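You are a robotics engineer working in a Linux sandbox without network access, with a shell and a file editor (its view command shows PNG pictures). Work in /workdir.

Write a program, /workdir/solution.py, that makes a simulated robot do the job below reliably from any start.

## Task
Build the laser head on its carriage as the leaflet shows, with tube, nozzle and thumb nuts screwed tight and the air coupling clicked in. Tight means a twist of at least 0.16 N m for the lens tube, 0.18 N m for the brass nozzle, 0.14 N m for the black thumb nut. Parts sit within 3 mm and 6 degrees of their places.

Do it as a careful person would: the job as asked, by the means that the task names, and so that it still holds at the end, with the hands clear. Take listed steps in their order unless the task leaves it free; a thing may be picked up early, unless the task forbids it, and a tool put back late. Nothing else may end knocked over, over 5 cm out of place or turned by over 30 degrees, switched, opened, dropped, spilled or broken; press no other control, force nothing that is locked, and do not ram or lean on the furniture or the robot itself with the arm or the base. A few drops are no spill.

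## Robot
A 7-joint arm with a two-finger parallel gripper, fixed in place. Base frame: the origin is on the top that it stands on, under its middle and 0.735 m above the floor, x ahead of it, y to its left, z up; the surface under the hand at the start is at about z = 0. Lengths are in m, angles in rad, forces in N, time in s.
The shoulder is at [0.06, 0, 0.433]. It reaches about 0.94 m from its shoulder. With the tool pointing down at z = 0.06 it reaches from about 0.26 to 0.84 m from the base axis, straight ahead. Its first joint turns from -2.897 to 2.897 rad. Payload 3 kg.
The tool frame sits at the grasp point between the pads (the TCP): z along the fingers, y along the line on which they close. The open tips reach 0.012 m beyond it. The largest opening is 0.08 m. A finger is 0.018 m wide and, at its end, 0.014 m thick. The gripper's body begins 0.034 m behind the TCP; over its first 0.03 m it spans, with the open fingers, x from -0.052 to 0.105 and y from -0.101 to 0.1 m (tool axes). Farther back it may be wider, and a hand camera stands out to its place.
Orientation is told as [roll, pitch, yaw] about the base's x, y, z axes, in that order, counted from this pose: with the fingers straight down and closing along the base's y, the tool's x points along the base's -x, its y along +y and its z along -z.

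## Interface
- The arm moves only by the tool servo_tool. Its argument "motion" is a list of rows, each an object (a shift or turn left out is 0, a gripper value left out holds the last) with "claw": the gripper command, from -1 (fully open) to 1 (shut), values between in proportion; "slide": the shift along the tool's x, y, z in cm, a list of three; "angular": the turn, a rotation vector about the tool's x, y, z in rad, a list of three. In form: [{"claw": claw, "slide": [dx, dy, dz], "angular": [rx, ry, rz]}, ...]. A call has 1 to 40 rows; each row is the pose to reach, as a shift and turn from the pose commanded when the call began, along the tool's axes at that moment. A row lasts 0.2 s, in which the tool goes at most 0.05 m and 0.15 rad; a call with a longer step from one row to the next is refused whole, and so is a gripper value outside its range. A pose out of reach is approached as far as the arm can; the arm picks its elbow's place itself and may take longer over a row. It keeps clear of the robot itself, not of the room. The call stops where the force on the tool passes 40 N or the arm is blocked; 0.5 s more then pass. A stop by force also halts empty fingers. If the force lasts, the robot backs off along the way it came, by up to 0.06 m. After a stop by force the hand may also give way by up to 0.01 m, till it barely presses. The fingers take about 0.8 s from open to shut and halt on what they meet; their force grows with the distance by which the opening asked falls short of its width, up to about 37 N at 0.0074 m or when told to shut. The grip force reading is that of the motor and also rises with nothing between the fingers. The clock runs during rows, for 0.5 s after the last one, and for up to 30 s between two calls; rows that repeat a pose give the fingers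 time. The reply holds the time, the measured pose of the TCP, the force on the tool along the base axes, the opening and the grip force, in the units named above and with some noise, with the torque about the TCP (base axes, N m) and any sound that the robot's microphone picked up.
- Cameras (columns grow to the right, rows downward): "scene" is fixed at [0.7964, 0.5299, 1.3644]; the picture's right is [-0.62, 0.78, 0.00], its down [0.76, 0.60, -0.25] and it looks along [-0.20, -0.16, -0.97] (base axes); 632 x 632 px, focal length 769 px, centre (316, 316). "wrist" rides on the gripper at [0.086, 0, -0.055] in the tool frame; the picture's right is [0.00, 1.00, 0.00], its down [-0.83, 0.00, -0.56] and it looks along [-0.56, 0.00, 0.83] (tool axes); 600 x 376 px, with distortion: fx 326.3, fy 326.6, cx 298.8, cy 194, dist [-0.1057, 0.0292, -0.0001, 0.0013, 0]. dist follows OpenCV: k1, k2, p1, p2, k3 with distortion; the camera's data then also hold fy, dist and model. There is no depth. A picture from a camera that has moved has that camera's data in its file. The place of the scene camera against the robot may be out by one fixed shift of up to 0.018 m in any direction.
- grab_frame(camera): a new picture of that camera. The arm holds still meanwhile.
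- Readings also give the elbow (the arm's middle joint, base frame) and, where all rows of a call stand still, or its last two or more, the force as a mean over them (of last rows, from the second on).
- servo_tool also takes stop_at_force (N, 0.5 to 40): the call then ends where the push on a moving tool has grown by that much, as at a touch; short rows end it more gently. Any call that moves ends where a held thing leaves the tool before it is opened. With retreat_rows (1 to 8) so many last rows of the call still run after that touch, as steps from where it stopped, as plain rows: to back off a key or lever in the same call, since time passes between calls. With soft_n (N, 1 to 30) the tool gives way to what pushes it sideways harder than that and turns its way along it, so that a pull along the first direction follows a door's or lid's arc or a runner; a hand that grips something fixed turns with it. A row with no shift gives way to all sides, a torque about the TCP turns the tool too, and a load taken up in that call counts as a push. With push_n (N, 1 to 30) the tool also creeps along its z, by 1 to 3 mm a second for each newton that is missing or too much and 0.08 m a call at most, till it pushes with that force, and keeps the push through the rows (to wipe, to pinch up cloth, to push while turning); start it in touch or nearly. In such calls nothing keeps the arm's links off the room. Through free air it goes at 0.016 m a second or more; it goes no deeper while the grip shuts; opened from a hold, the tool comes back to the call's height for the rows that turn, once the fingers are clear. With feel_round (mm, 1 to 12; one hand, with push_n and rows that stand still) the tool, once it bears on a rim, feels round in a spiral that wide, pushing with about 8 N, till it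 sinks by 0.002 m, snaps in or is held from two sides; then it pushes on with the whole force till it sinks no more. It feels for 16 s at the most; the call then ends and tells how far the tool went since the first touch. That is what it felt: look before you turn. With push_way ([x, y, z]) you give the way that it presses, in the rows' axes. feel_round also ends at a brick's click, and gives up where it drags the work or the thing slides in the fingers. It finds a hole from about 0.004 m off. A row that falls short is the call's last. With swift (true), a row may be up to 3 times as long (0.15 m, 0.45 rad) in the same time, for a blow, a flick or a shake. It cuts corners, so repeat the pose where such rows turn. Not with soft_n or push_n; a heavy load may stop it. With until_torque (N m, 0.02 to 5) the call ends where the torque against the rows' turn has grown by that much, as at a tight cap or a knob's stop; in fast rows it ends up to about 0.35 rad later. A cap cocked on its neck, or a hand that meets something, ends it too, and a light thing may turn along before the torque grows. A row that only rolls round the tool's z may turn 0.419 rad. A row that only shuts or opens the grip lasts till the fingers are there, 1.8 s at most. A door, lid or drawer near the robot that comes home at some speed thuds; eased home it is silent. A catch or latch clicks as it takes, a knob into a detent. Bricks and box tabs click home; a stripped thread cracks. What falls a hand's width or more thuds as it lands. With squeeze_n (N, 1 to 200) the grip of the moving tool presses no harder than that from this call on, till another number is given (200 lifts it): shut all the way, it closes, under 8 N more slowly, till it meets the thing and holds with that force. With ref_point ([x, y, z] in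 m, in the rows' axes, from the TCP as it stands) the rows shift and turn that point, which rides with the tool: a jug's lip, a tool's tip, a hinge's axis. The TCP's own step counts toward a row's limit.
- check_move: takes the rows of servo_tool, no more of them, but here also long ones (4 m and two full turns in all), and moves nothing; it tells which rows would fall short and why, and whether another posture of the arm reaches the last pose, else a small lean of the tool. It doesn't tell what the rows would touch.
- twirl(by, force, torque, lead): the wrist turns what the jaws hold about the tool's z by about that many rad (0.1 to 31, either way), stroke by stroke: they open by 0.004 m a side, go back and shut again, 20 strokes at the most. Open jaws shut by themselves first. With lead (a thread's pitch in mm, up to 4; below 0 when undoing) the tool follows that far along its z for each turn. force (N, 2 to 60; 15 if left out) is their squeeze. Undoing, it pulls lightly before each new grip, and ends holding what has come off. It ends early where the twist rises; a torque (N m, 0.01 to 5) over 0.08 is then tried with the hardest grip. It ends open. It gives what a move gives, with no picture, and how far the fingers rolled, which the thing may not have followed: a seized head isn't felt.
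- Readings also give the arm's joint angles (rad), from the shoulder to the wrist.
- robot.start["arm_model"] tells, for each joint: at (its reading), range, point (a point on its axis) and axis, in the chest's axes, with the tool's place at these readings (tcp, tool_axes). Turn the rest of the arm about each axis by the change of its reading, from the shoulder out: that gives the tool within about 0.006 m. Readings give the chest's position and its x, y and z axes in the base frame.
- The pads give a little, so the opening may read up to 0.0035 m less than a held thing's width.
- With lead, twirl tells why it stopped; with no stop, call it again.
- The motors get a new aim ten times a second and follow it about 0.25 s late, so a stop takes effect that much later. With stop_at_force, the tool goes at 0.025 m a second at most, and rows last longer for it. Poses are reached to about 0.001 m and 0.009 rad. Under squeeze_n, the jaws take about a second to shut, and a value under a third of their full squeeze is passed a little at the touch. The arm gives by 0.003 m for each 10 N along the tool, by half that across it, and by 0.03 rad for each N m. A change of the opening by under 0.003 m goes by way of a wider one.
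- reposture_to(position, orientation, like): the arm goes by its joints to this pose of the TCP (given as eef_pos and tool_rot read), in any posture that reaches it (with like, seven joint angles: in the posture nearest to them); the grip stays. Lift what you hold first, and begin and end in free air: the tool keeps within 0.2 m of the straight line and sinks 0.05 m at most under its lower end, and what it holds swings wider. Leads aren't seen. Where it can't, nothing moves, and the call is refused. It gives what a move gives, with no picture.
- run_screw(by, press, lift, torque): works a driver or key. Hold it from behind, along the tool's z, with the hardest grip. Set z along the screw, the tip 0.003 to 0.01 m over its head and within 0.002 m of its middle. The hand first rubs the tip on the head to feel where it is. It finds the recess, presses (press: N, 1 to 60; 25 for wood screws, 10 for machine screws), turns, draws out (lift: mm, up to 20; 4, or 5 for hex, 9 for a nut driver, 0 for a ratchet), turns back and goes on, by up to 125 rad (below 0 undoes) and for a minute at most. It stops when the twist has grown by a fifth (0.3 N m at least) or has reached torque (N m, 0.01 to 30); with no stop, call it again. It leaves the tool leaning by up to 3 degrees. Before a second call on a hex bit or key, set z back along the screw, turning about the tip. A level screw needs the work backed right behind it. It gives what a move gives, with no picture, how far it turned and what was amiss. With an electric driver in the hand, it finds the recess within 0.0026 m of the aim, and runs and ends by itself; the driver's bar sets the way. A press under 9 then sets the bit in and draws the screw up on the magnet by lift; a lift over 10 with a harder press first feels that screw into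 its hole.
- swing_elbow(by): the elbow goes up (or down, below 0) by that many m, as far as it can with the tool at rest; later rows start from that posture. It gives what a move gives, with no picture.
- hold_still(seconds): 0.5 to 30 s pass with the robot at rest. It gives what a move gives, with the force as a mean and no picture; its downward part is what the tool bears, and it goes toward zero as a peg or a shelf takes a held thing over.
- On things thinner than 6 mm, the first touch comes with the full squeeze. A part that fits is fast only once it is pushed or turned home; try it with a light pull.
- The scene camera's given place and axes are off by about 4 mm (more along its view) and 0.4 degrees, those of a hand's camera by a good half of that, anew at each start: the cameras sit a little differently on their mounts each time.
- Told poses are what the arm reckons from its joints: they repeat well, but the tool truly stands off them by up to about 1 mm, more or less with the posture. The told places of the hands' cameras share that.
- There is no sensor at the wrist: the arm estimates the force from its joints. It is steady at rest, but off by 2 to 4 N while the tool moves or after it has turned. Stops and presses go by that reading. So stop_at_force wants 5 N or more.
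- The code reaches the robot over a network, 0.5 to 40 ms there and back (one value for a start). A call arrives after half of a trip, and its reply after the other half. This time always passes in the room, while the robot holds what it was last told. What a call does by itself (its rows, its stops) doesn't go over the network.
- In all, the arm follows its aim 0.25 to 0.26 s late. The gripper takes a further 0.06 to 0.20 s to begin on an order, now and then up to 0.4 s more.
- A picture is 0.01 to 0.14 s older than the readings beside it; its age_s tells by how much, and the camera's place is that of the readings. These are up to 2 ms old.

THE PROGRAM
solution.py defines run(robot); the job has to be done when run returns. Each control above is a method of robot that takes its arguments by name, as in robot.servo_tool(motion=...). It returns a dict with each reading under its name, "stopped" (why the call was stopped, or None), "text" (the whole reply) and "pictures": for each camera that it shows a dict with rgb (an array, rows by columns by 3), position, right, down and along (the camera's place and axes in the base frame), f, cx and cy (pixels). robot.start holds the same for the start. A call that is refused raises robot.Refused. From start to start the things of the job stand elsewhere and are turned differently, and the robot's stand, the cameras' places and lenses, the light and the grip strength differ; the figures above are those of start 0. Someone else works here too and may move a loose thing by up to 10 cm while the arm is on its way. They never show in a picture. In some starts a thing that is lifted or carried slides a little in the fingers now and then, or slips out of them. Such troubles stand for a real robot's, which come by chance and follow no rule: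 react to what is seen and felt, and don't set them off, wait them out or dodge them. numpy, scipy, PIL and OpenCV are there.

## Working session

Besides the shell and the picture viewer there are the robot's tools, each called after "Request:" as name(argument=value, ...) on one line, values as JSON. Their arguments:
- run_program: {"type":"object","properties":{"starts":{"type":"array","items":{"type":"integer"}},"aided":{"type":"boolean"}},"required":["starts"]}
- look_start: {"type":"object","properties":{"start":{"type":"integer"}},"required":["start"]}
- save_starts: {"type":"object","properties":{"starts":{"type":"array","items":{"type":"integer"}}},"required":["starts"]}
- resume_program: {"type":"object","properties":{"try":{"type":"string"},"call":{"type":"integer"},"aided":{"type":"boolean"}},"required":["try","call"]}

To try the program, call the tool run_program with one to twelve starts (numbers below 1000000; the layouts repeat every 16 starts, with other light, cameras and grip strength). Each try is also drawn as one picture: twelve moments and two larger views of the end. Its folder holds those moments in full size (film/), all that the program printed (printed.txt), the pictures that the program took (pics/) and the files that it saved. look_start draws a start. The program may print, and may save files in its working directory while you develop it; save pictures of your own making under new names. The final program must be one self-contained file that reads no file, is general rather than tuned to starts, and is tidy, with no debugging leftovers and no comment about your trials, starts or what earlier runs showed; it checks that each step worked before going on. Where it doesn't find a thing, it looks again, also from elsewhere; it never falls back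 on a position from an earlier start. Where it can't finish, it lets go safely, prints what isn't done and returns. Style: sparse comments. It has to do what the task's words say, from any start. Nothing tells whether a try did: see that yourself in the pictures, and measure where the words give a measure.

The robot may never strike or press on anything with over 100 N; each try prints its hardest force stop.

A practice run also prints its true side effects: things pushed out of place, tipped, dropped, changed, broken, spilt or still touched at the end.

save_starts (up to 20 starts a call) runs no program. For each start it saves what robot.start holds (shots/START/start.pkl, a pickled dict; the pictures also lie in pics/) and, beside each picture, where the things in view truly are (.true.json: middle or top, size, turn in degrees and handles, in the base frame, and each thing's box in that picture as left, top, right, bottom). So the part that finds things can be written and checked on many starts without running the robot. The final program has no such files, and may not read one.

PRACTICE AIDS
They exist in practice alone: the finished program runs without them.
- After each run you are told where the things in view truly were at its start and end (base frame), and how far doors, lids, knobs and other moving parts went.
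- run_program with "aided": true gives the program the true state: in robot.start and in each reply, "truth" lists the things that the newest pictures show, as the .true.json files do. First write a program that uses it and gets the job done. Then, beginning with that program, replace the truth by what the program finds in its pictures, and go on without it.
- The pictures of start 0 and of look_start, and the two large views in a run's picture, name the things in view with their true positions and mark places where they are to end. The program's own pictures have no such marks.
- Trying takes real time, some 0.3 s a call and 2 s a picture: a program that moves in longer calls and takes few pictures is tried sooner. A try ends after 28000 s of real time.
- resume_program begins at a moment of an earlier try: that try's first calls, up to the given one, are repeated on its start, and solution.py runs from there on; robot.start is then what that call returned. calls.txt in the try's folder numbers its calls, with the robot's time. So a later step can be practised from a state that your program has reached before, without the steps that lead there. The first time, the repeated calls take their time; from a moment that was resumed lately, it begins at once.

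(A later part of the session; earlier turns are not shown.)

View /workdir/v/a.png

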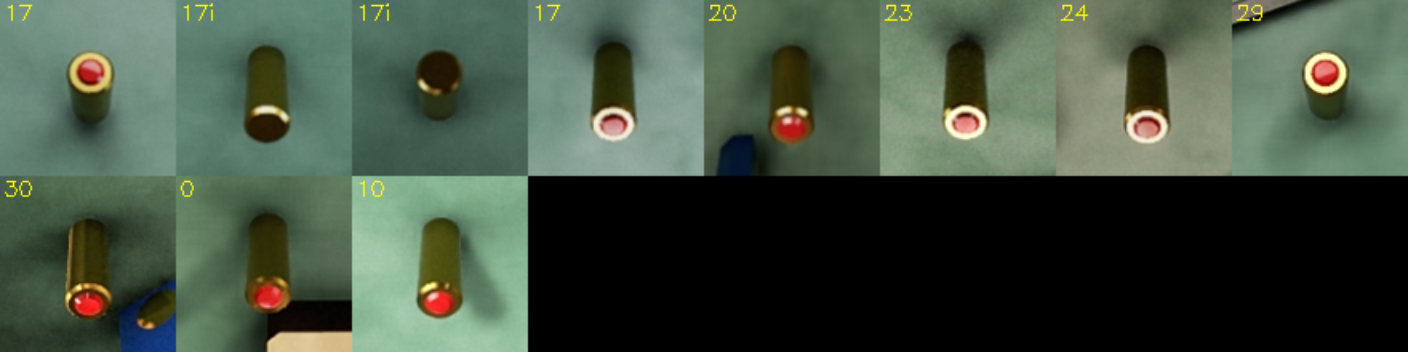

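```bash
cd /workdir && wc -l src/*.py && cat src/10_base.py src/20_view.py
```

```text
   81 src/10_base.py
  150 src/20_view.py
  133 src/30_carriage.py
   95 src/40_parts.py
  234 src/45_find.py
  148 src/50_room.py
  159 src/60_arm.py
  305 src/70_cell.py
  293 src/80_hand.py
  179 src/90_job.py
 1777 total
"""Builds the laser head on its carriage in the order that the leaflet shows."""
from collections import namedtuple
from functools import lru_cache
from itertools import compress, cycle

import cv2
import numpy as np
from scipy import ndimage, optimize
from scipy.spatial.transform import Rotation

MM = 0.001
UP = np.array([0.0, 0.0, 1.0])


# ---------------------------------------------------------------- geometry

def unit(v):
    return v / np.maximum(np.linalg.norm(v, axis=-1, keepdims=True), 1e-12)


def wrap(angle):
    return (angle + np.pi) % (2 * np.pi) - np.pi


def turn(vector):
    return cv2.Rodrigues(np.asarray(vector, float))[0]


def turn_z(angle):
    c, s = np.cos(angle), np.sin(angle)
    return np.array([[c, -s, 0], [s, c, 0], [0, 0, 1.0]])


def heading(angle):
    return np.array([np.cos(angle), np.sin(angle), 0.0])


def bearing(v):
    return float(np.arctan2(v[1], v[0]))


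def at_height(p, z):
    return np.array([p[0], p[1], z])


def apart(a, b):
    return float(np.hypot(a[0] - b[0], a[1] - b[1]))


def circle(centre, radius, count):
    """Points and tangents of a level circle."""
    a = (np.arange(count) + 0.5) * 2 * np.pi / count
    out = np.c_[np.cos(a), np.sin(a), 0 * a]
    return np.asarray(centre) + radius * out, np.c_[-out[:, 1], out[:, 0], 0 * a]


def along_edges(corners, step, closed=True):
    """Points and tangents along a polygon."""
    corners = np.asarray(corners, float)
    ends = np.roll(corners, -1, 0) if closed else corners[1:]
    points, tangents = [], []
    for a, b in zip(corners, ends):
        n = max(1, int(np.linalg.norm(b - a) / step))
        points.append(a + np.outer((np.arange(n) + 0.5) / n, b - a))
        tangents.append(np.tile(unit(b - a), (n, 1)))
    return np.vstack(points), np.vstack(tangents)


def octagon(x, y0, y1, cut, z):
    return np.array([[-x + cut, y0, z], [x - cut, y0, z], [x, y0 + cut, z], [x, y1 - cut, z],
                     [x - cut, y1, z], [-x + cut, y1, z], [-x, y1 - cut, z], [-x, y0 + cut, z]])


def behind_box(points, eye, low, high):
    """Which points the box hides from the eye."""
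    d = eye - points
    d = np.where(np.abs(d) < 1e-9, 1e-9, d)
    a, b = (np.asarray(low) - points) / d, (np.asarray(high) - points) / d
    enter, leave = np.minimum(a, b).max(-1), np.maximum(a, b).min(-1)
    return (enter < leave) & (leave > 1e-3) & (enter < 1)


# ---------------------------------------------------------------- pictures

class View:
    """A picture with its camera; `fix` is the shift and turn that correct the camera's told place."""

    def __init__(self, picture, fix=None, hand=None):
        self.rgb = picture["rgb"]
        self.size = np.array(self.rgb.shape[1::-1])
        self.focal = np.array([picture["f"], picture.get("fy", picture["f"])])
        self.centre = np.array([picture["cx"], picture["cy"]])
        self.dist = np.array(picture.get("dist", np.zeros(5)), float)
        self.told_eye = np.array(picture["position"], float)
        u, _, vt = np.linalg.svd(np.array([picture["right"], picture["down"], picture["along"]], float))
        self.told_axes = u @ vt
        self.hand = hand
        self.light = cv2.GaussianBlur((self.rgb.astype(np.float32) / 255) ** 2.2, (0, 0), 0.6)
        self.correct(np.zeros(6) if fix is None else fix)
        self.clear = np.ones(self.rgb.shape[:2], np.uint8)
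        if hand is not None:
            self.mask_fingers()

    def correct(self, fix):
        self.eye = self.told_eye + fix[:3] @ self.told_axes
        self.axes = turn(fix[3:6]) @ self.told_axes

    def mask_fingers(self):
        tcp, axes, opening = self.hand
        sections = [(0.0135, 0.0105, 0.0155), (-0.011, 0.0105, 0.0165), (-0.034, 0.012, 0.029)]
        for side in (-1, 1):
            rings = [[[x, side * (opening / 2 + y), z] for x in (-wide, wide) for y in (-0.002, thick)]
                     for z, wide, thick in sections]
            for a, b in zip(rings, rings[1:]):
                hull = cv2.convexHull(self.project(tcp + np.array(a + b) @ axes.T).astype(np.int32))
                cv2.fillConvexPoly(self.clear, hull, 0)

    def project(self, points):
        c = (np.asarray(points, float) - self.eye) @ self.axes.T
        depth = np.maximum(c[..., 2], 1e-3)
        x, y = np.clip(c[..., 0] / depth, -3, 3), np.clip(c[..., 1] / depth, -3, 3)
        k1, k2, p1, p2, k3 = self.dist
        r2 = x * x + y * y
        gain = 1 + r2 * (k1 + r2 * (k2 + r2 * k3))
        u = x * gain + 2 * p1 * x * y + p2 * (r2 + 2 * x * x)
        v = y * gain + 2 * p2 * x * y + p1 * (r2 + 2 * y * y)
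        return np.stack([u, v], -1) * self.focal + self.centre

    def rays(self, pixels):
        flat = ((np.asarray(pixels, float) - self.centre) / self.focal).reshape(-1, 1, 2)
        ideal = cv2.undistortPoints(flat, np.eye(3), self.dist).reshape(-1, 2)
        return unit(np.c_[ideal, np.ones(len(ideal))] @ self.axes)

    def on_level(self, pixels, z):
        d = self.rays(pixels)
        return self.eye + d * ((z - self.eye[2]) / np.minimum(d[:, 2], -1e-3))[:, None]

    def shows(self, pixels, border=3):
        inside = ((pixels >= border) & (pixels < self.size - border)).all(-1)
        u, v = np.moveaxis(np.clip(pixels, 0, self.size - 1).astype(int), -1, 0)
        return inside & (self.clear[v, u] > 0)

    def pixel_size(self, point):
        return (point - self.eye) @ self.axes[2] / self.focal[0]


def sample(image, pixels, border=cv2.BORDER_REPLICATE):
    pixels = pixels.astype(np.float32)
    return cv2.remap(image, pixels[..., 0], pixels[..., 1], cv2.INTER_LINEAR, borderMode=border)


def edge_profiles(view, points, tangents, reach):
    """Contrast across projected model edges, from -reach to reach pixels."""
    pixels = view.project(points)
    way = unit(view.project(points + 1e-4 * tangents) - pixels)
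    normal = np.c_[-way[:, 1], way[:, 0]]
    steps = np.arange(-reach - 1.0, reach + 1.01, 0.5)
    line = pixels[:, None] + steps[None, :, None] * normal[:, None]
    values = sum(sample(view.light, line + k * way[:, None]) for k in (-1, 0, 1)) / 3
    rise = np.linalg.norm(values[:, 2:] - values[:, :-2], axis=-1)
    return pixels, normal, steps[1:-1], rise, rise / (np.linalg.norm(values[:, 1:-1], axis=-1) + 0.04)


def match_edges(view, points, tangents, reach):
    """For each model point the picture's edge beside it, and how clear that is."""
    pixels, normal, steps, rise, contrast = edge_profiles(view, points, tangents, reach)
    peaks = (rise[:, 1:-1] >= rise[:, :-2]) & (rise[:, 1:-1] > rise[:, 2:])
    merit = peaks * np.sqrt(contrast[:, 1:-1]) * np.exp(-0.5 * (steps[1:-1] / (0.7 * reach)) ** 2)
    rows, best = np.arange(len(points)), merit.argmax(1) + 1
    a, b, c = (rise[rows, best + k] for k in (-1, 0, 1))
    offset = steps[best] + 0.25 * np.clip((a - c) / np.minimum(a - 2 * b + c, -1e-9), -1, 1)
    weight = np.clip((contrast[rows, best] - 0.025) / 0.09, 0, 1) * (merit.max(1) > 0) * view.shows(pixels)
    return pixels + offset[:, None] * normal, normal, weight


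def fit_edges(views, outline, place, start, spread, reaches):
    """Moves a model till its edges lie on those of the views.

    outline(x, view) gives visible edge points and tangents in the model's frame, place(x, view) that frame.
    Returns the parameters and, for each view, the share of the edges that were found.
    """
    start, spread = np.asarray(start, float), np.asarray(spread, float)
    x, shares = start.copy(), [0.0] * len(views)
    for reach in reaches:
        matches = []
        for k, view in enumerate(views):
            origin, axes = place(x, view)
            points, tangents = outline(x, view)
            seen = view.shows(view.project(origin + points @ axes.T))
            if seen.sum() >= 6:
                found = match_edges(view, origin + points[seen] @ axes.T, tangents[seen] @ axes.T, reach)
                matches.append((k, points[seen]) + found)
        if not matches:
            break

        def misses(y):
            out = []
            for k, points, target, normal, _ in matches:
                origin, axes = place(y, views[k])
                out.append(((views[k].project(origin + points @ axes.T) - target) * normal).sum(1))
            return out

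        miss = np.concatenate(misses(x))
        slope = np.stack([np.concatenate(misses(x + d)) - miss for d in np.diag(spread) * 1e-3], 1) * 1e3
        clarity = np.concatenate([m[4] for m in matches])
        step = np.zeros(len(x))
        for scale in (0.6, 0.4, 0.3, 0.3):
            weight = clarity / (1 + ((miss + slope @ step) / max(0.45, scale * reach)) ** 2) ** 2
            normal_matrix = slope.T @ (slope * weight[:, None]) + np.eye(len(x))
            step = -np.linalg.solve(normal_matrix, slope.T @ (weight * miss) + (x - start) / spread)
        x = x + step * spread
        for match, left in zip(matches, misses(x)):
            shares[match[0]] = float(np.mean(match[4] * (np.abs(left) < 0.9)))
    for view in views:
        place(x, view)
    return x, shares


def level_map(view, image, low, shape, step, z):
    """The image as seen from above on the level z (rows run along y), and where it is known."""
    x, y = np.meshgrid(low[0] + step * np.arange(shape[0]), low[1] + step * np.arange(shape[1]))
    points = np.stack([x, y, np.full_like(x, z)], -1)
    pixels = view.project(points)
    return sample(image, pixels), view.shows(pixels, 1) & ((points - view.eye) @ view.axes[2] > 0.03)


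def tints(light):
    """Log ratios red/green and blue/green, and log brightness."""
    logs = np.log(light + 0.003)
    return np.stack([logs[..., 0] - logs[..., 1], logs[..., 2] - logs[..., 1], logs[..., 1]], -1)
```

```bash
cd /workdir && cat src/50_room.py src/60_arm.py
```

```text
# ---------------------------------------------------------------- the hand among its obstacles

TOOL_DOWN = np.diag([-1.0, 1.0, -1.0])
TIP = 0.012


class Pose:
    """A place of the TCP; yaw turns the tool about the vertical, tilt then raises its camera side."""

    def __init__(self, p, yaw, tilt=0.0):
        self.p, self.yaw, self.tilt = np.array(p, float), float(yaw), float(tilt)
        self.axes = turn_z(yaw) @ turn((0, tilt, 0)) @ TOOL_DOWN

    def shifted(self, by):
        return Pose(self.p + by, self.yaw, self.tilt)

    def at(self, p):
        return Pose(p, self.yaw, self.tilt)

    def back(self, distance):
        return self.shifted(-distance * self.axes[:, 2])


Frame = namedtuple("Frame", "p axes")


def between(a, b, pace):
    """Poses on the straight line from a to b; longer moves start and end gently."""
    yaw_by = wrap(b.yaw - a.yaw)
    count = int(np.ceil(max(np.linalg.norm(b.p - a.p) / pace, np.hypot(yaw_by, b.tilt - a.tilt) / 0.1, 1)))
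    shares = np.arange(1, count + 1) / count
    if count > 1:
        shares = np.r_[0.4 / count, shares[:-1], 1 - 0.35 / count, 1]
    return [Pose(a.p + t * (b.p - a.p), a.yaw + t * yaw_by, a.tilt + t * (b.tilt - a.tilt)) for t in shares]


def box_points(low, high, step):
    """Points on the faces of a box."""
    axes = [np.linspace(a, b, int(np.ceil((b - a) / step)) + 1) for a, b in zip(low, high)]
    points = np.stack(np.meshgrid(*axes), -1).reshape(-1, 3)
    return points[(np.isclose(points, low) | np.isclose(points, high)).any(1)]


HAND_BODY = np.vstack([
    box_points((-0.019, -0.101, -0.100), (0.019, 0.101, -0.035), 0.02),
    box_points((-0.019, -0.101, -0.035), (0.019, 0.101, -0.035), 0.008),
    box_points((-0.052, -0.015, -0.081), (-0.030, 0.015, -0.044), 0.008),
    (0.089, 0, -0.067) + box_points((-0.0125, -0.014, -0.0125), (0.0125, 0.014, 0.0125), 0.008) @ turn((0, 0.6, 0)),
    circle((0, 0, -0.108), 0.045, 28)[0], circle((0, 0, -0.14), 0.045, 14)[0],
    box_points((-0.02, -0.086, -0.135), (0.03, -0.05, -0.108), 0.03)])
FINGER = np.vstack([box_points((-0.009, 0, -0.006), (0.009, 0.014, TIP), 0.006),
                    box_points((-0.010, 0.010, -0.020), (0.010, 0.021, -0.016), 0.01),
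                    box_points((-0.0105, 0.010, -0.034), (0.0105, 0.027, -0.026), 0.01)])


def finger_points(opening):
    one = FINGER + (0, opening / 2, 0)
    return np.vstack([one, one * (1, -1, 1)])


class Box:
    def __init__(self, origin, axes, low, high):
        low, high = np.array(low, float), np.array(high, float)
        self.middle, self.axes, self.half = origin + axes @ (low + high) / 2, axes, (high - low) / 2
        self.radius = float(np.linalg.norm(self.half))

    def distance(self, points):
        d = np.abs((points - self.middle) @ self.axes) - self.half
        return np.linalg.norm(np.maximum(d, 0), axis=-1) + np.minimum(d.max(-1), 0)

    def hides(self, points, eye):
        return behind_box((points - self.middle) @ self.axes, (eye - self.middle) @ self.axes, -self.half, self.half)


class Cylinder:
    def __init__(self, foot, radius, height, axis=UP):
        self.middle, self.axis, self.half = foot + axis * height / 2, axis, np.array([radius, height / 2])
        self.radius = float(np.linalg.norm(self.half))

    def distance(self, points):
        rel = points - self.middle
        lengthwise = rel @ self.axis
        across = np.linalg.norm(rel - lengthwise[..., None] * self.axis, axis=-1)
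        d = np.stack([across, np.abs(lengthwise)], -1) - self.half
        return np.linalg.norm(np.maximum(d, 0), axis=-1) + np.minimum(d.max(-1), 0)


def gap(points, solids):
    """For each set of points (the last axis but one) its least distance from the solids, 0.1 m at most."""
    middle = points.mean(-2)
    reach = np.linalg.norm(points - middle[..., None, :], axis=-1).max(-1)
    least = np.full(points.shape[:-2], 0.1)
    for solid in solids:
        near = solid.distance(middle) - reach < least
        if near.any():
            least[near] = np.minimum(least[near], solid.distance(points[near]).min(-1))
    return least


def carried(poses, points):
    """Points of the tool's frame at each pose."""
    return np.array([pose.p for pose in poses])[:, None] + points @ np.array([pose.axes.T for pose in poses])


LEAFLET_WIDTH, LEAFLET_LENGTH, LEAFLET_LEAN = 0.42, 0.305, 0.49


def greenness(view):
    """How much each pixel looks like the bench, in light or shade."""
    tint = tints(cv2.GaussianBlur(view.light, (0, 0), 1.0)) - bench_tint(view)
    return (np.clip((0.5 - tint[..., 0]) / 0.2, 0, 1) * np.clip((0.55 - np.abs(tint[..., 1])) / 0.2, 0, 1)
            * np.clip(tint[..., 2] + 3.5, 0, 1)).astype(np.float32)


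class Bench:
    """A map of where the bare bench has been seen."""
    LOW, SHAPE, STEP = np.array([-0.3, -1.0]), (350, 500), 0.004

    def __init__(self):
        self.green = np.zeros(self.SHAPE[::-1], np.float32)

    def add(self, view):
        level, known = level_map(view, greenness(view), self.LOW, self.SHAPE, self.STEP, 0.0)
        self.green = np.maximum(self.green, level * known)

    def at(self, points):
        cells = (np.asarray(points)[..., :2] - self.LOW) / self.STEP
        flat = cells.reshape(-1, 2)
        values = ndimage.map_coordinates(self.green, flat.T[::-1], order=1)
        return values.reshape(cells.shape[:-1])

    def find_leaflet(self, origin, axes):
        """The middle of the leaflet's foot behind the carriage, its axes, and how well it shows."""
        row = np.linspace(-0.2, 0.2, 21)
        inside = np.array([[x, y, 0] for x in row for y in (0.006, 0.016)])
        before = np.array([[x, y, 0] for x in row for y in (-0.006, -0.016)])
        beside = np.array([[s * x, y, 0] for s in (-1, 1) for x in (0.222, 0.235) for y in (0.004, 0.012)])
        feet = np.array([[x, y, 0] for x in np.arange(-0.25, 0.25, 0.008) for y in np.arange(0.09, 0.33, 0.004)])
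        feet, best = origin + feet @ axes.T, (-9.0, None, None)
        for yaw in np.radians(np.arange(-16, 17, 2)):
            frame = axes @ turn_z(yaw)
            a, b, c = (self.at(feet[:, None] + z @ frame.T).mean(1) for z in (inside, before, beside))
            score = b - a + 0.25 * c
            if score.max() > best[0]:
                best = (float(score.max()), feet[score.argmax()], frame)
        return best[1], best[2], best[0]


# ---------------------------------------------------------------- the arm

class Trouble(Exception):
    """A step did not work."""


class Kinematics:
    def __init__(self, start):
        model = start["arm_model"]
        origin, frame = np.array(start["chest position"]), np.array(start["chest axes"]).T
        self.zero, self.limits = np.array(model["at"]), np.array(model["range"])
        self.points = origin + np.array(model["point"]) @ frame.T
        self.axes = unit(np.array(model["axis"]) @ frame.T)
        self.tcp = origin + frame @ np.array(model["tcp"])
        self.tool = Rotation.from_euler("xyz", start["tool_rot"]).as_matrix() @ TOOL_DOWN
        self.shoulder, self.middle = self.points[0], -self.limits[6].mean()

    def forward(self, q):
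        """TCP, tool axes, joint points and joint axes for each row of joint angles."""
        frame, shift = np.tile(np.eye(3), (len(q), 1, 1)), np.zeros((len(q), 3))
        points, axes = [], []
        for k in range(7):
            points.append(shift + frame @ self.points[k])
            axes.append(frame @ self.axes[k])
            frame = frame @ Rotation.from_rotvec(np.outer(q[:, k] - self.zero[k], self.axes[k])).as_matrix()
            shift = points[-1] - frame @ self.points[k]
        return shift + frame @ self.tcp, frame @ self.tool, np.stack(points, 1), np.stack(axes, 1)

    def azimuth(self, p):
        return bearing(p - self.shoulder)

    def twist(self, pose):
        """The tool's yaw against the arm's direction, as the last joint has to give it."""
        return self.middle + wrap(pose.yaw - self.azimuth(pose.p) - self.middle)

    def strain(self, pose):
        """Grows from 0 as the last joint nears its stops."""
        return 8 * max(0.0, abs(self.twist(pose) - self.middle) - 2.5)

    def solve(self, poses, slack=0.06, like=None):
        """Postures for the poses, elbow-up or like a given one: whether each is in reach, its angles and points."""
        goal, goal_axes = np.array([pose.p for pose in poses]), np.array([pose.axes for pose in poses])
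        q = [[self.azimuth(pose.p), 0.6, 0, 2.0, 0, 0.6, -self.twist(pose)] for pose in poses] if like is None else like
        low, high = self.limits[:, 0] + slack, self.limits[:, 1] - slack
        low[3] = 0.6
        for _ in range(40):
            q = np.clip(q, low, high)
            tcp, tool, points, axes = self.forward(q)
            miss = np.c_[goal - tcp, 0.3 * Rotation.from_matrix(goal_axes @ tool.transpose(0, 2, 1)).as_rotvec()]
            if np.abs(miss).max() < 2e-4:
                break
            slope = np.concatenate([np.cross(axes, tcp[:, None] - points), 0.3 * axes], 2)
            mobility = np.tile([1, 1, 0.15, 1, 1, 1, 1], (len(q), 1))
            for _ in range(2):
                free = slope * mobility[..., None]
                square = free.transpose(0, 2, 1) @ free + 1e-5 * np.eye(6)
                step = (free @ np.linalg.solve(square, miss[..., None]))[..., 0] * mobility
                mobility = mobility * ~((q <= low) & (step < 0) | (q >= high) & (step > 0))
            q = q + step / np.maximum(1, np.abs(step).max(1, keepdims=True) / 0.3)
        return (np.abs(miss).max(1) < 8e-4) & (np.abs(q[:, 2]) < 0.7), q, points

    @staticmethod
    def link_gap(points, solids):
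        """The distance of the forearm and wrist from the solids and from the bench."""
        elbow, wrist, flange = points[:, 3], points[:, 4], points[:, 6]
        least = np.full(len(points), 0.1)
        balls = [(wrist, 0.085), (flange, 0.06)] + [(wrist + t * (elbow - wrist), 0.075) for t in (0.25, 0.5, 0.75)]
        for middle, radius in balls:
            least = np.minimum(least, middle[:, 2] - radius)
            for solid in solids:
                least = np.minimum(least, solid.distance(middle) - radius)
        return least


class Arm:
    """Moves the tool and keeps track of the pose that it was last told."""

    def __init__(self, robot):
        self.robot, self.state = robot, robot.start
        self.kin = Kinematics(robot.start)
        self.fix = np.zeros(6)
        self.resync()

    @property
    def tcp(self):
        return np.array(self.state["eef_pos"], float)

    @property
    def axes(self):
        return Rotation.from_euler("xyz", self.state["tool_rot"]).as_matrix() @ TOOL_DOWN

    @property
    def opening(self):
        return float(self.state["opening"])

    @property
    def pose(self):
        """The told pose, without any roll."""
        level = self.aim_axes @ TOOL_DOWN
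        yaw = bearing(level[:, 1]) - np.pi / 2
        tilt = float(np.arctan2(-level[2, 0], level[2, 2]))
        return Pose(self.aim, yaw, tilt if abs(tilt) > 0.03 else 0.0)

    def effort(self, pose):
        return 0.3 * abs(self.kin.twist(pose) - self.kin.twist(self.pose)) + self.kin.strain(pose)

    def resync(self):
        self.aim, self.aim_axes = self.tcp, self.axes

    def call(self, name, **arguments):
        try:
            self.state = getattr(self.robot, name)(**arguments)
        except self.robot.Refused as refusal:
            raise Trouble(f"{name} was refused ({refusal})") from refusal
        return self.state

    def arrived(self, goal):
        if self.state["stopped"] or "out of reach" in self.state["text"] or np.linalg.norm(self.tcp - goal.p) > 0.008:
            self.resync()
            return False
        self.aim, self.aim_axes = goal.p.copy(), goal.axes
        return True

    def move(self, goal, pace=0.03, **options):
        """Goes straight to the goal, so far in each row; True if it got there."""
        poses = between(self.pose, goal, pace)
        for first in range(0, len(poses), 40):
            some = poses[first:first + 40]
            rows = [{"slide": ((pose.p - self.aim) @ self.aim_axes * 100).tolist(),
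                     "angular": Rotation.from_matrix(self.aim_axes.T @ pose.axes).as_rotvec().tolist()}
                    for pose in some]
            self.call("servo_tool", motion=rows, **options)
            if not self.arrived(some[-1]):
                return False
        return True

    def swing(self, goal, posture):
        """Goes to the goal by the joints, which all turn evenly; True if it got there."""
        orientation = Rotation.from_matrix(goal.axes @ TOOL_DOWN).as_euler("xyz")
        self.call("reposture_to", position=goal.p.tolist(), orientation=orientation.tolist(), like=posture.tolist())
        return self.arrived(goal)

    def feel(self, goal, force=5.0, pace=0.002):
        """Goes slowly toward the goal; True if it touched something on the way."""
        return not self.move(goal, pace, stop_at_force=force)

    def press(self, force, rows, **options):
        self.call("servo_tool", motion=[{}] * rows, push_n=force, **options)
        self.resync()
        return self.state["text"]

    def jaws(self, opening, **options):
        self.call("servo_tool", motion=[{"claw": float(np.clip(1 - opening / 0.04, -1, 1))}], **options)

    def look(self):
        picture = self.robot.grab_frame(camera="wrist")["pictures"]["wrist"]
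        return View(picture, self.fix, (self.tcp, self.axes, self.opening))
```

```bash
cd /workdir && cat src/70_cell.py
```

```text
# ---------------------------------------------------------------- what stands where, and the ways between

CAMERA_AT, CAMERA_WAY = np.array([0.086, 0, -0.055]), np.array([-0.56, 0, 0.83])
ROBOT_STAND = Box(np.zeros(3), np.eye(3), (-0.25, -0.131, 0.069), (0.150, 0.212, 0.101))
ROBOT_TRUNK = [Cylinder(np.array([0.06, 0, 0.1]), 0.096, 0.045), Cylinder(np.array([0.06, 0, 0.145]), 0.106, 0.36),
               Cylinder(np.array([0.02, 0.04, 0]), 0.118, 0.07)]
PLATFORMS = [((-0.058, 0, 0), (0.058, 0.052, 0.06)), ((-0.064, -0.056, 0), (0.064, 0.058, 0.034)),
             ((0.173, 0.074, 0), (0.269, 0.118, 0.016)), ((-0.085, -0.0795, 0), (0.085, 0.0795, 0.008))]
OVER_PARTS = 0.05
NO_LOAD = np.zeros((0, 3))
JOINT_REACH = np.array([0.7, 0.5, 0.3, 0.3, 0.15, 0.2, 0.1])


class Ground:
    """The fixed things: the carriage, the drilled block beside it and the leaflet behind it."""

    def __init__(self, pose, bench):
        self.origin, self.yaw, self.frame = at_height(pose, 0), pose[3], turn_z(pose[3])
        self.platforms = [Box(self.origin, self.frame, low, high) for low, high in PLATFORMS]
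        self.posts = [Cylinder(self.spot(BOSS, 0), 0.011, 0.068)]
        self.posts += [Cylinder(self.spot(stud, 0), 0.005, STUD_TOP) for stud in STUDS]
        self.fitted = []
        self.find_leaflet(bench)

    def find_leaflet(self, bench):
        foot, frame, score = bench.find_leaflet(self.origin, self.frame)
        leaning, half = frame @ turn((-LEAFLET_LEAN, 0, 0)), LEAFLET_WIDTH / 2 + 0.008
        self.leaflet_known = score > 0.75
        self.sheet = Box(foot, leaning, (-half, 0, -0.01), (half, 0.1, LEAFLET_LENGTH))
        doubt = Box(foot, leaning, (-half - 0.15, 0, -0.01), (half + 0.15, 0.1, LEAFLET_LENGTH))
        self.wall = Box(foot, frame, (-2, 0.19, -1), (2, 1, 1.5))
        self.tall = [self.sheet if self.leaflet_known else doubt, self.wall]

    def spot(self, xy, z):
        return self.origin + self.frame @ (xy[0], xy[1], z)

    def solids(self):
        fitted = [part.solid() for part in self.fitted]
        return [ROBOT_STAND] + ROBOT_TRUNK + self.tall + self.platforms + self.posts + fitted

    def hidden(self, points, eye):
        return np.any([box.hides(points, eye) for box in self.platforms + [ROBOT_STAND, self.sheet]], 0)

    def level(self, point):
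        """The height of the surface under the point."""
        tops = [2 * box.half[2] for box in self.platforms if box.distance(at_height(point, 0.004)) < 0]
        return max(tops, default=0.0)

    def land(self, eye, way, height):
        """Where a line of sight first comes to that height over a surface."""
        for top in [2 * box.half[2] for box in self.platforms] + [0.0]:
            point = eye + way * (top + height - eye[2]) / min(way[2], -1e-6)
            if self.level(point) >= top:
                break
        return point

    def may_hold(self, point, fallen):
        """Whether a loose part can be there."""
        x, y, _ = (point - self.origin) @ self.frame
        if abs(x) > 0.7 or y < -0.6 or min(self.sheet.distance(point), self.wall.distance(point)) < 0:
            return False
        if not fallen:
            return self.level(point) < 0.01
        return all(solid.distance(point) > 0.003 for solid in self.posts + [part.solid() for part in self.fitted])


class Cell:
    """The robot at its bench: it finds things and gets about."""

    def __init__(self, robot):
        self.robot, self.arm, self.bench = robot, Arm(robot), Bench()
        self.ground, self.sightings, self.fallen = None, [], False
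        self.load = NO_LOAD

    @property
    def parts(self):
        """The loose parts, the surest first; of two readings of one thing, the better backed."""
        parts = []
        for part in sorted(self.sightings, key=lambda part: -part.votes):
            if part.votes > 0.12 and not any(collide(part, other) or collide(other, part) for other in parts):
                parts.append(part)
        return parts

    def forget(self, part):
        self.sightings = [other for other in self.sightings if not (collide(part, other) or collide(other, part))]

    def note(self, view):
        """Brings the map up to date with the view; returns the parts that it shows."""
        found = find_parts(view, self.ground, self.fallen, self.parts)
        green, fresh, kept = greenness(view), list(found), []
        for part in found:
            part.votes = part.trust - 0.55
        for old in self.sightings:
            same = [part for part in fresh if (part.kind, part.rest) == (old.kind, old.rest)
                    and np.linalg.norm(part.middle - old.middle) < 0.004 + 3 * max(part.grain, old.grain)]
            if same:
                same[0].follow(old)
                if same[0].trust > old.trust - 0.2:
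                    continue
                fresh.remove(same[0])
            elif view.pixel_size(old.middle) < 1.3 * MM and old.shown(view, self.ground.hidden) > 0.9:
                bare = sample(green, view.project(old.outline(view.eye, 0.85))[None]).mean() > 0.9
                old.votes -= 2.0 if bare else 0.3
            kept.append(old)
        self.sightings = [part for part in kept + fresh if part.votes > 0]
        return found

    def solids(self, without=None):
        return self.ground.solids() + [part.solid() for part in self.parts if not (without and collide(part, without))]

    def room(self, poses, opening, without=None, load=None):
        """For each pose the least distance of the hand and its load from the things around."""
        solids = self.solids(without)
        low = np.vstack([finger_points(opening), self.load if load is None else load])
        body = carried(poses, HAND_BODY)
        return np.minimum(np.minimum(gap(body, solids), body[..., 2].min(1)), gap(carried(poses, low), solids))

    def reachable(self, *stages, slack=0.06):
        """For each pose of the first stage whether the arm can take it and go on to those of the others."""
        kin, good, postures = self.arm.kin, True, None
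        for poses in stages:
            in_reach, postures, points = kin.solve(poses, slack, postures)
            good = good & in_reach & (kin.link_gap(points, self.ground.tall) > 0.004)
        return good

    def routes(self, start, goal):
        """Stops for passing over the loose parts from above the start to above the goal, the lowest first."""
        kin = self.arm.kin
        lowest = carried([start, goal], np.vstack([FINGER, self.load]))[..., 2].min(1)
        hub = kin.shoulder + 0.5 * heading(kin.azimuth(self.ground.spot((0, -0.12), 0)))
        for by_hub in (False, True):
            for height in (OVER_PARTS, 0.065, 0.085, 0.11, 0.15, 0.22, 0.32):
                for backward in (False, True) if start.tilt or goal.tilt else (False,):
                    stops = [pose.back(rise / np.cos(pose.tilt)) if backward else pose.shifted(rise * UP)
                             for pose, rise in zip((start, goal), np.maximum(height - lowest, 0))]
                    if by_hub:
                        z = max(stop.p[2] for stop in stops)
                        stops[1:1] = [Pose(at_height(hub, z), kin.twist(stop) + kin.azimuth(hub), stop.tilt)
                                      for stop in stops]
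                    yield stops

    def route(self, goal, opening):
        """The first route with room enough, or the roomiest: its stops and the postures there."""
        arm, kin, start = self.arm, self.arm.kin, self.arm.pose
        wanted = min(0.014, self.room([start], arm.opening)[0] - 0.001, self.room([goal], opening)[0] - 0.001)
        best, last = (min(wanted, 0.004), None, None), kin.solve([goal], 0.02)[1]
        for stops in self.routes(start, goal):
            risen, first, _ = kin.solve(stops[:1], 0.0, [arm.state["joint angles"]])
            in_reach, postures, _ = kin.solve(stops[1:], 0.02)
            in_reach[-1:], postures[-1:], _ = kin.solve(stops[-1:], 0.02, last)
            if not (risen[0] or np.allclose(stops[0].p, start.p)) or not in_reach.all():
                continue
            path = np.vstack([np.linspace(a, b, 2 + int(np.abs(b - a) @ JOINT_REACH / 0.02))
                              for a, b in zip(np.vstack([first, postures]), postures)])
            tcp, axes, points, _ = kin.forward(path)
            swung = list(map(Frame, tcp, axes))
            if carried(swung, np.vstack([FINGER, self.load]))[..., 2].min() < OVER_PARTS - 0.005:
                continue
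            room = min(self.room(between(start, stops[0], 0.015), arm.opening).min(),
                       self.room(swung + between(stops[-1], goal, 0.015), opening).min())
            if room >= best[0] and kin.link_gap(points, self.ground.tall).min() > 0:
                best = (room, stops, postures)
                if room >= wanted:
                    break
        if best[1] is None:
            raise Trouble("there is no clear way")
        return best[1:]

    def travel(self, goal, opening=None):
        """Goes to the goal through free air, and sets the fingers on the way."""
        arm = self.arm

        def straight(pose):
            return np.linalg.norm(pose.p - arm.aim) < 0.0005 or arm.move(pose)

        stops, postures = self.route(goal, opening or arm.opening)
        there = straight(stops[0])
        if there and opening and abs(opening - arm.opening) > 0.002:
            arm.jaws(opening)
        if not (there and all(map(arm.swing, stops[1:], postures)) and straight(goal)):
            raise Trouble(f"a move ended early ({arm.state['stopped'] or 'out of reach'})")

    def in_sight(self, eyes, point, without=None):
        line = point + np.linspace(0.06, 1, 40)[:, None] * (eyes[:, None] - point)
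        return gap(line, self.solids(without)) > 0

    def outlook(self, point, distance, without=None, avoid=()):
        """A near pose from which the hand's camera sees the point, from another side than the avoided eyes."""
        arm, options = self.arm, []
        for tilt in (0.3, 0.0, -0.3, 0.55, -0.6):
            for yaw in arm.kin.azimuth(point) + np.radians(np.arange(-105, 200, 15)):
                axes = Pose(point, yaw, tilt).axes
                for far, aside in ((1.0, 0.0), (1.3, 0.0), (1.3, 0.3), (1.3, -0.3)):
                    eye = point - far * distance * axes @ turn((0, -aside, 0)) @ CAMERA_WAY
                    pose = Pose(eye - axes @ CAMERA_AT, yaw, tilt)
                    cost = arm.effort(pose) + 2 * abs(tilt - 0.2) + 3 * (far - 1) + 2 * abs(aside)
                    cost += sum(20 * max(0, unit(eye - point) @ unit(other - point) - 0.8) for other in avoid)
                    if pose.p[2] > OVER_PARTS + 0.015:
                        options.append((cost, pose, eye))
        options.sort(key=lambda option: option[0])
        for first in range(0, len(options), 50):
            _, poses, eyes = zip(*options[first:first + 50])
            good = self.reachable(poses, slack=0.12) & (self.room(poses, 0.08) > 0.015)
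            good &= self.in_sight(np.array(eyes), point + 0.004 * UP, without)
            if good.any():
                return poses[good.argmax()]
        return None

    def look_at(self, point, distance, without=None, avoid=()):
        """A view of the point, or None if the camera cannot be brought to it."""
        pose = self.outlook(point, distance, without, avoid)
        if pose is None:
            return None
        try:
            self.travel(pose, 0.08)
        except Trouble:
            return None
        return self.arm.look()

    def sweep(self, near, distance, views):
        """Views of the bench that the given ones do not show well, the nearest places first."""
        ground, views = self.ground, list(views)
        x, y = np.meshgrid(np.arange(-0.51, 0.52, 0.03), np.arange(-0.42, 0.31, 0.03))
        cells = ground.origin + np.stack([x, y, 0 * x + 0.01], -1) @ ground.frame.T
        reach = np.linalg.norm((cells - self.arm.kin.shoulder)[..., :2], axis=-1)
        unseen = (reach < 0.88) & (gap(cells[..., None, :], ground.tall + ground.platforms[:3]) > 0.008)
        unseen &= ROBOT_STAND.distance(cells + 0.075 * UP) > 0
        weight = np.exp(-np.linalg.norm(cells - near, axis=-1) / 0.15)
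        while True:
            for view in views:
                sharp = view.pixel_size(cells) < distance / 230
                unseen &= ~(sharp & view.shows(view.project(cells), 25) & ~ground.hidden(cells, view.eye))
            if not unseen.any():
                return
            worth = ndimage.gaussian_filter(unseen * weight, 8 * distance) * unseen
            target = np.unravel_index(worth.argmax(), worth.shape)
            unseen &= np.linalg.norm(cells - cells[target], axis=-1) > 0.045
            view = self.look_at(cells[target], distance)
            views = [view] if view else []
            yield from views

    def find_carriage(self):
        """Finds the carriage roughly; the arm gives way and looks itself if the fixed camera does not show it."""
        arm, scene = self.arm, View(self.robot.start["pictures"]["scene"])
        pose, share = guess_carriage(scene)
        self.bench.add(scene)
        for azimuth in (0.0, 0.8, -0.8, 1.4, -1.4):
            if share > 0.6:
                break
            goal = Pose(at_height(arm.kin.shoulder + 0.33 * heading(azimuth), 0.42), azimuth, 0.1)
            arm.move(arm.pose.at(at_height(arm.tcp, goal.p[2])))
            arm.swing(goal, arm.kin.solve([goal])[1][0])
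            scene = View(self.robot.grab_frame(camera="scene")["pictures"]["scene"])
            self.bench.add(scene)
            pose, share = max((guess_carriage(scene), guess_carriage(arm.look()), (pose, share)), key=lambda g: g[1])
        if share < 0.5:
            raise Trouble("the carriage was not found")
        self.ground = Ground(pose, self.bench)
        return scene

    def calibrate(self, scene):
        """Measures the carriage from all round, and with it the error of the hand's camera."""
        arm, views, corners = self.arm, [], []
        pose = rough = np.r_[self.ground.origin, self.ground.yaw]
        twists = [-90, 0, 90, 180][::1 if arm.kin.twist(arm.pose) < np.pi / 4 else -1]
        for count, twist in enumerate(twists + [135, 45, -45]):
            if len(views) == 4:
                break
            yaw = arm.kin.azimuth(pose[:3]) + np.radians(twist)
            eye = (0.21 if count else 0.25) * CAMERA_WAY + (0, 0.055 * (-1) ** count, 0)
            goal = Pose(at_height(pose, 0.035) - Pose(pose[:3], yaw).axes @ (eye + CAMERA_AT), yaw)
            if self.room([goal], 0.08)[0] < 0.02:
                continue
            self.travel(goal, 0.08)
            view = arm.look()
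            seen, share = lock_on_carriage(view, pose, 2 if views else 3)
            if share > 0.55:
                views.append(view)
                corners.append(view.project(carriage_corners(seen)))
                pose, arm.fix = reconcile(views, corners, pose, arm.fix)
        x, shares = fit_carriage(views, pose, (0.01, 0.01, 0.0001, 0.03), (3, 2, 2, 2), arm.fix, CAMERA_SPREAD)
        if len(views) < 3 or min(shares) < 0.5:
            raise Trouble("the carriage was not seen clearly")
        pose, arm.fix = x[:4], x[4:]
        seen, _ = fit_carriage([scene], rough, (0.01, 0.01, 0.008, 0.02), (4, 3, 2, 2))
        scene.correct(np.r_[scene.told_axes @ (pose[:3] - seen[:3]), 0, 0, 0])
        self.bench = Bench()
        for view in views + [scene]:
            self.bench.add(view)
        self.ground = Ground(pose, self.bench)
        return views

    def survey(self, kinds):
        """Measures the fixed things and maps the parts."""
        views = self.calibrate(self.find_carriage())
        for view in views:
            self.note(view)
        for view in self.sweep(self.ground.origin, 0.3, views):
            self.bench.add(view)
            self.ground.find_leaflet(self.bench)
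            self.note(view)
            sure = [part.kind for part in self.parts if part.votes > 0.3]
            if self.ground.leaflet_known and all(sure.count(kind) >= kinds.count(kind) for kind in kinds):
                break
```

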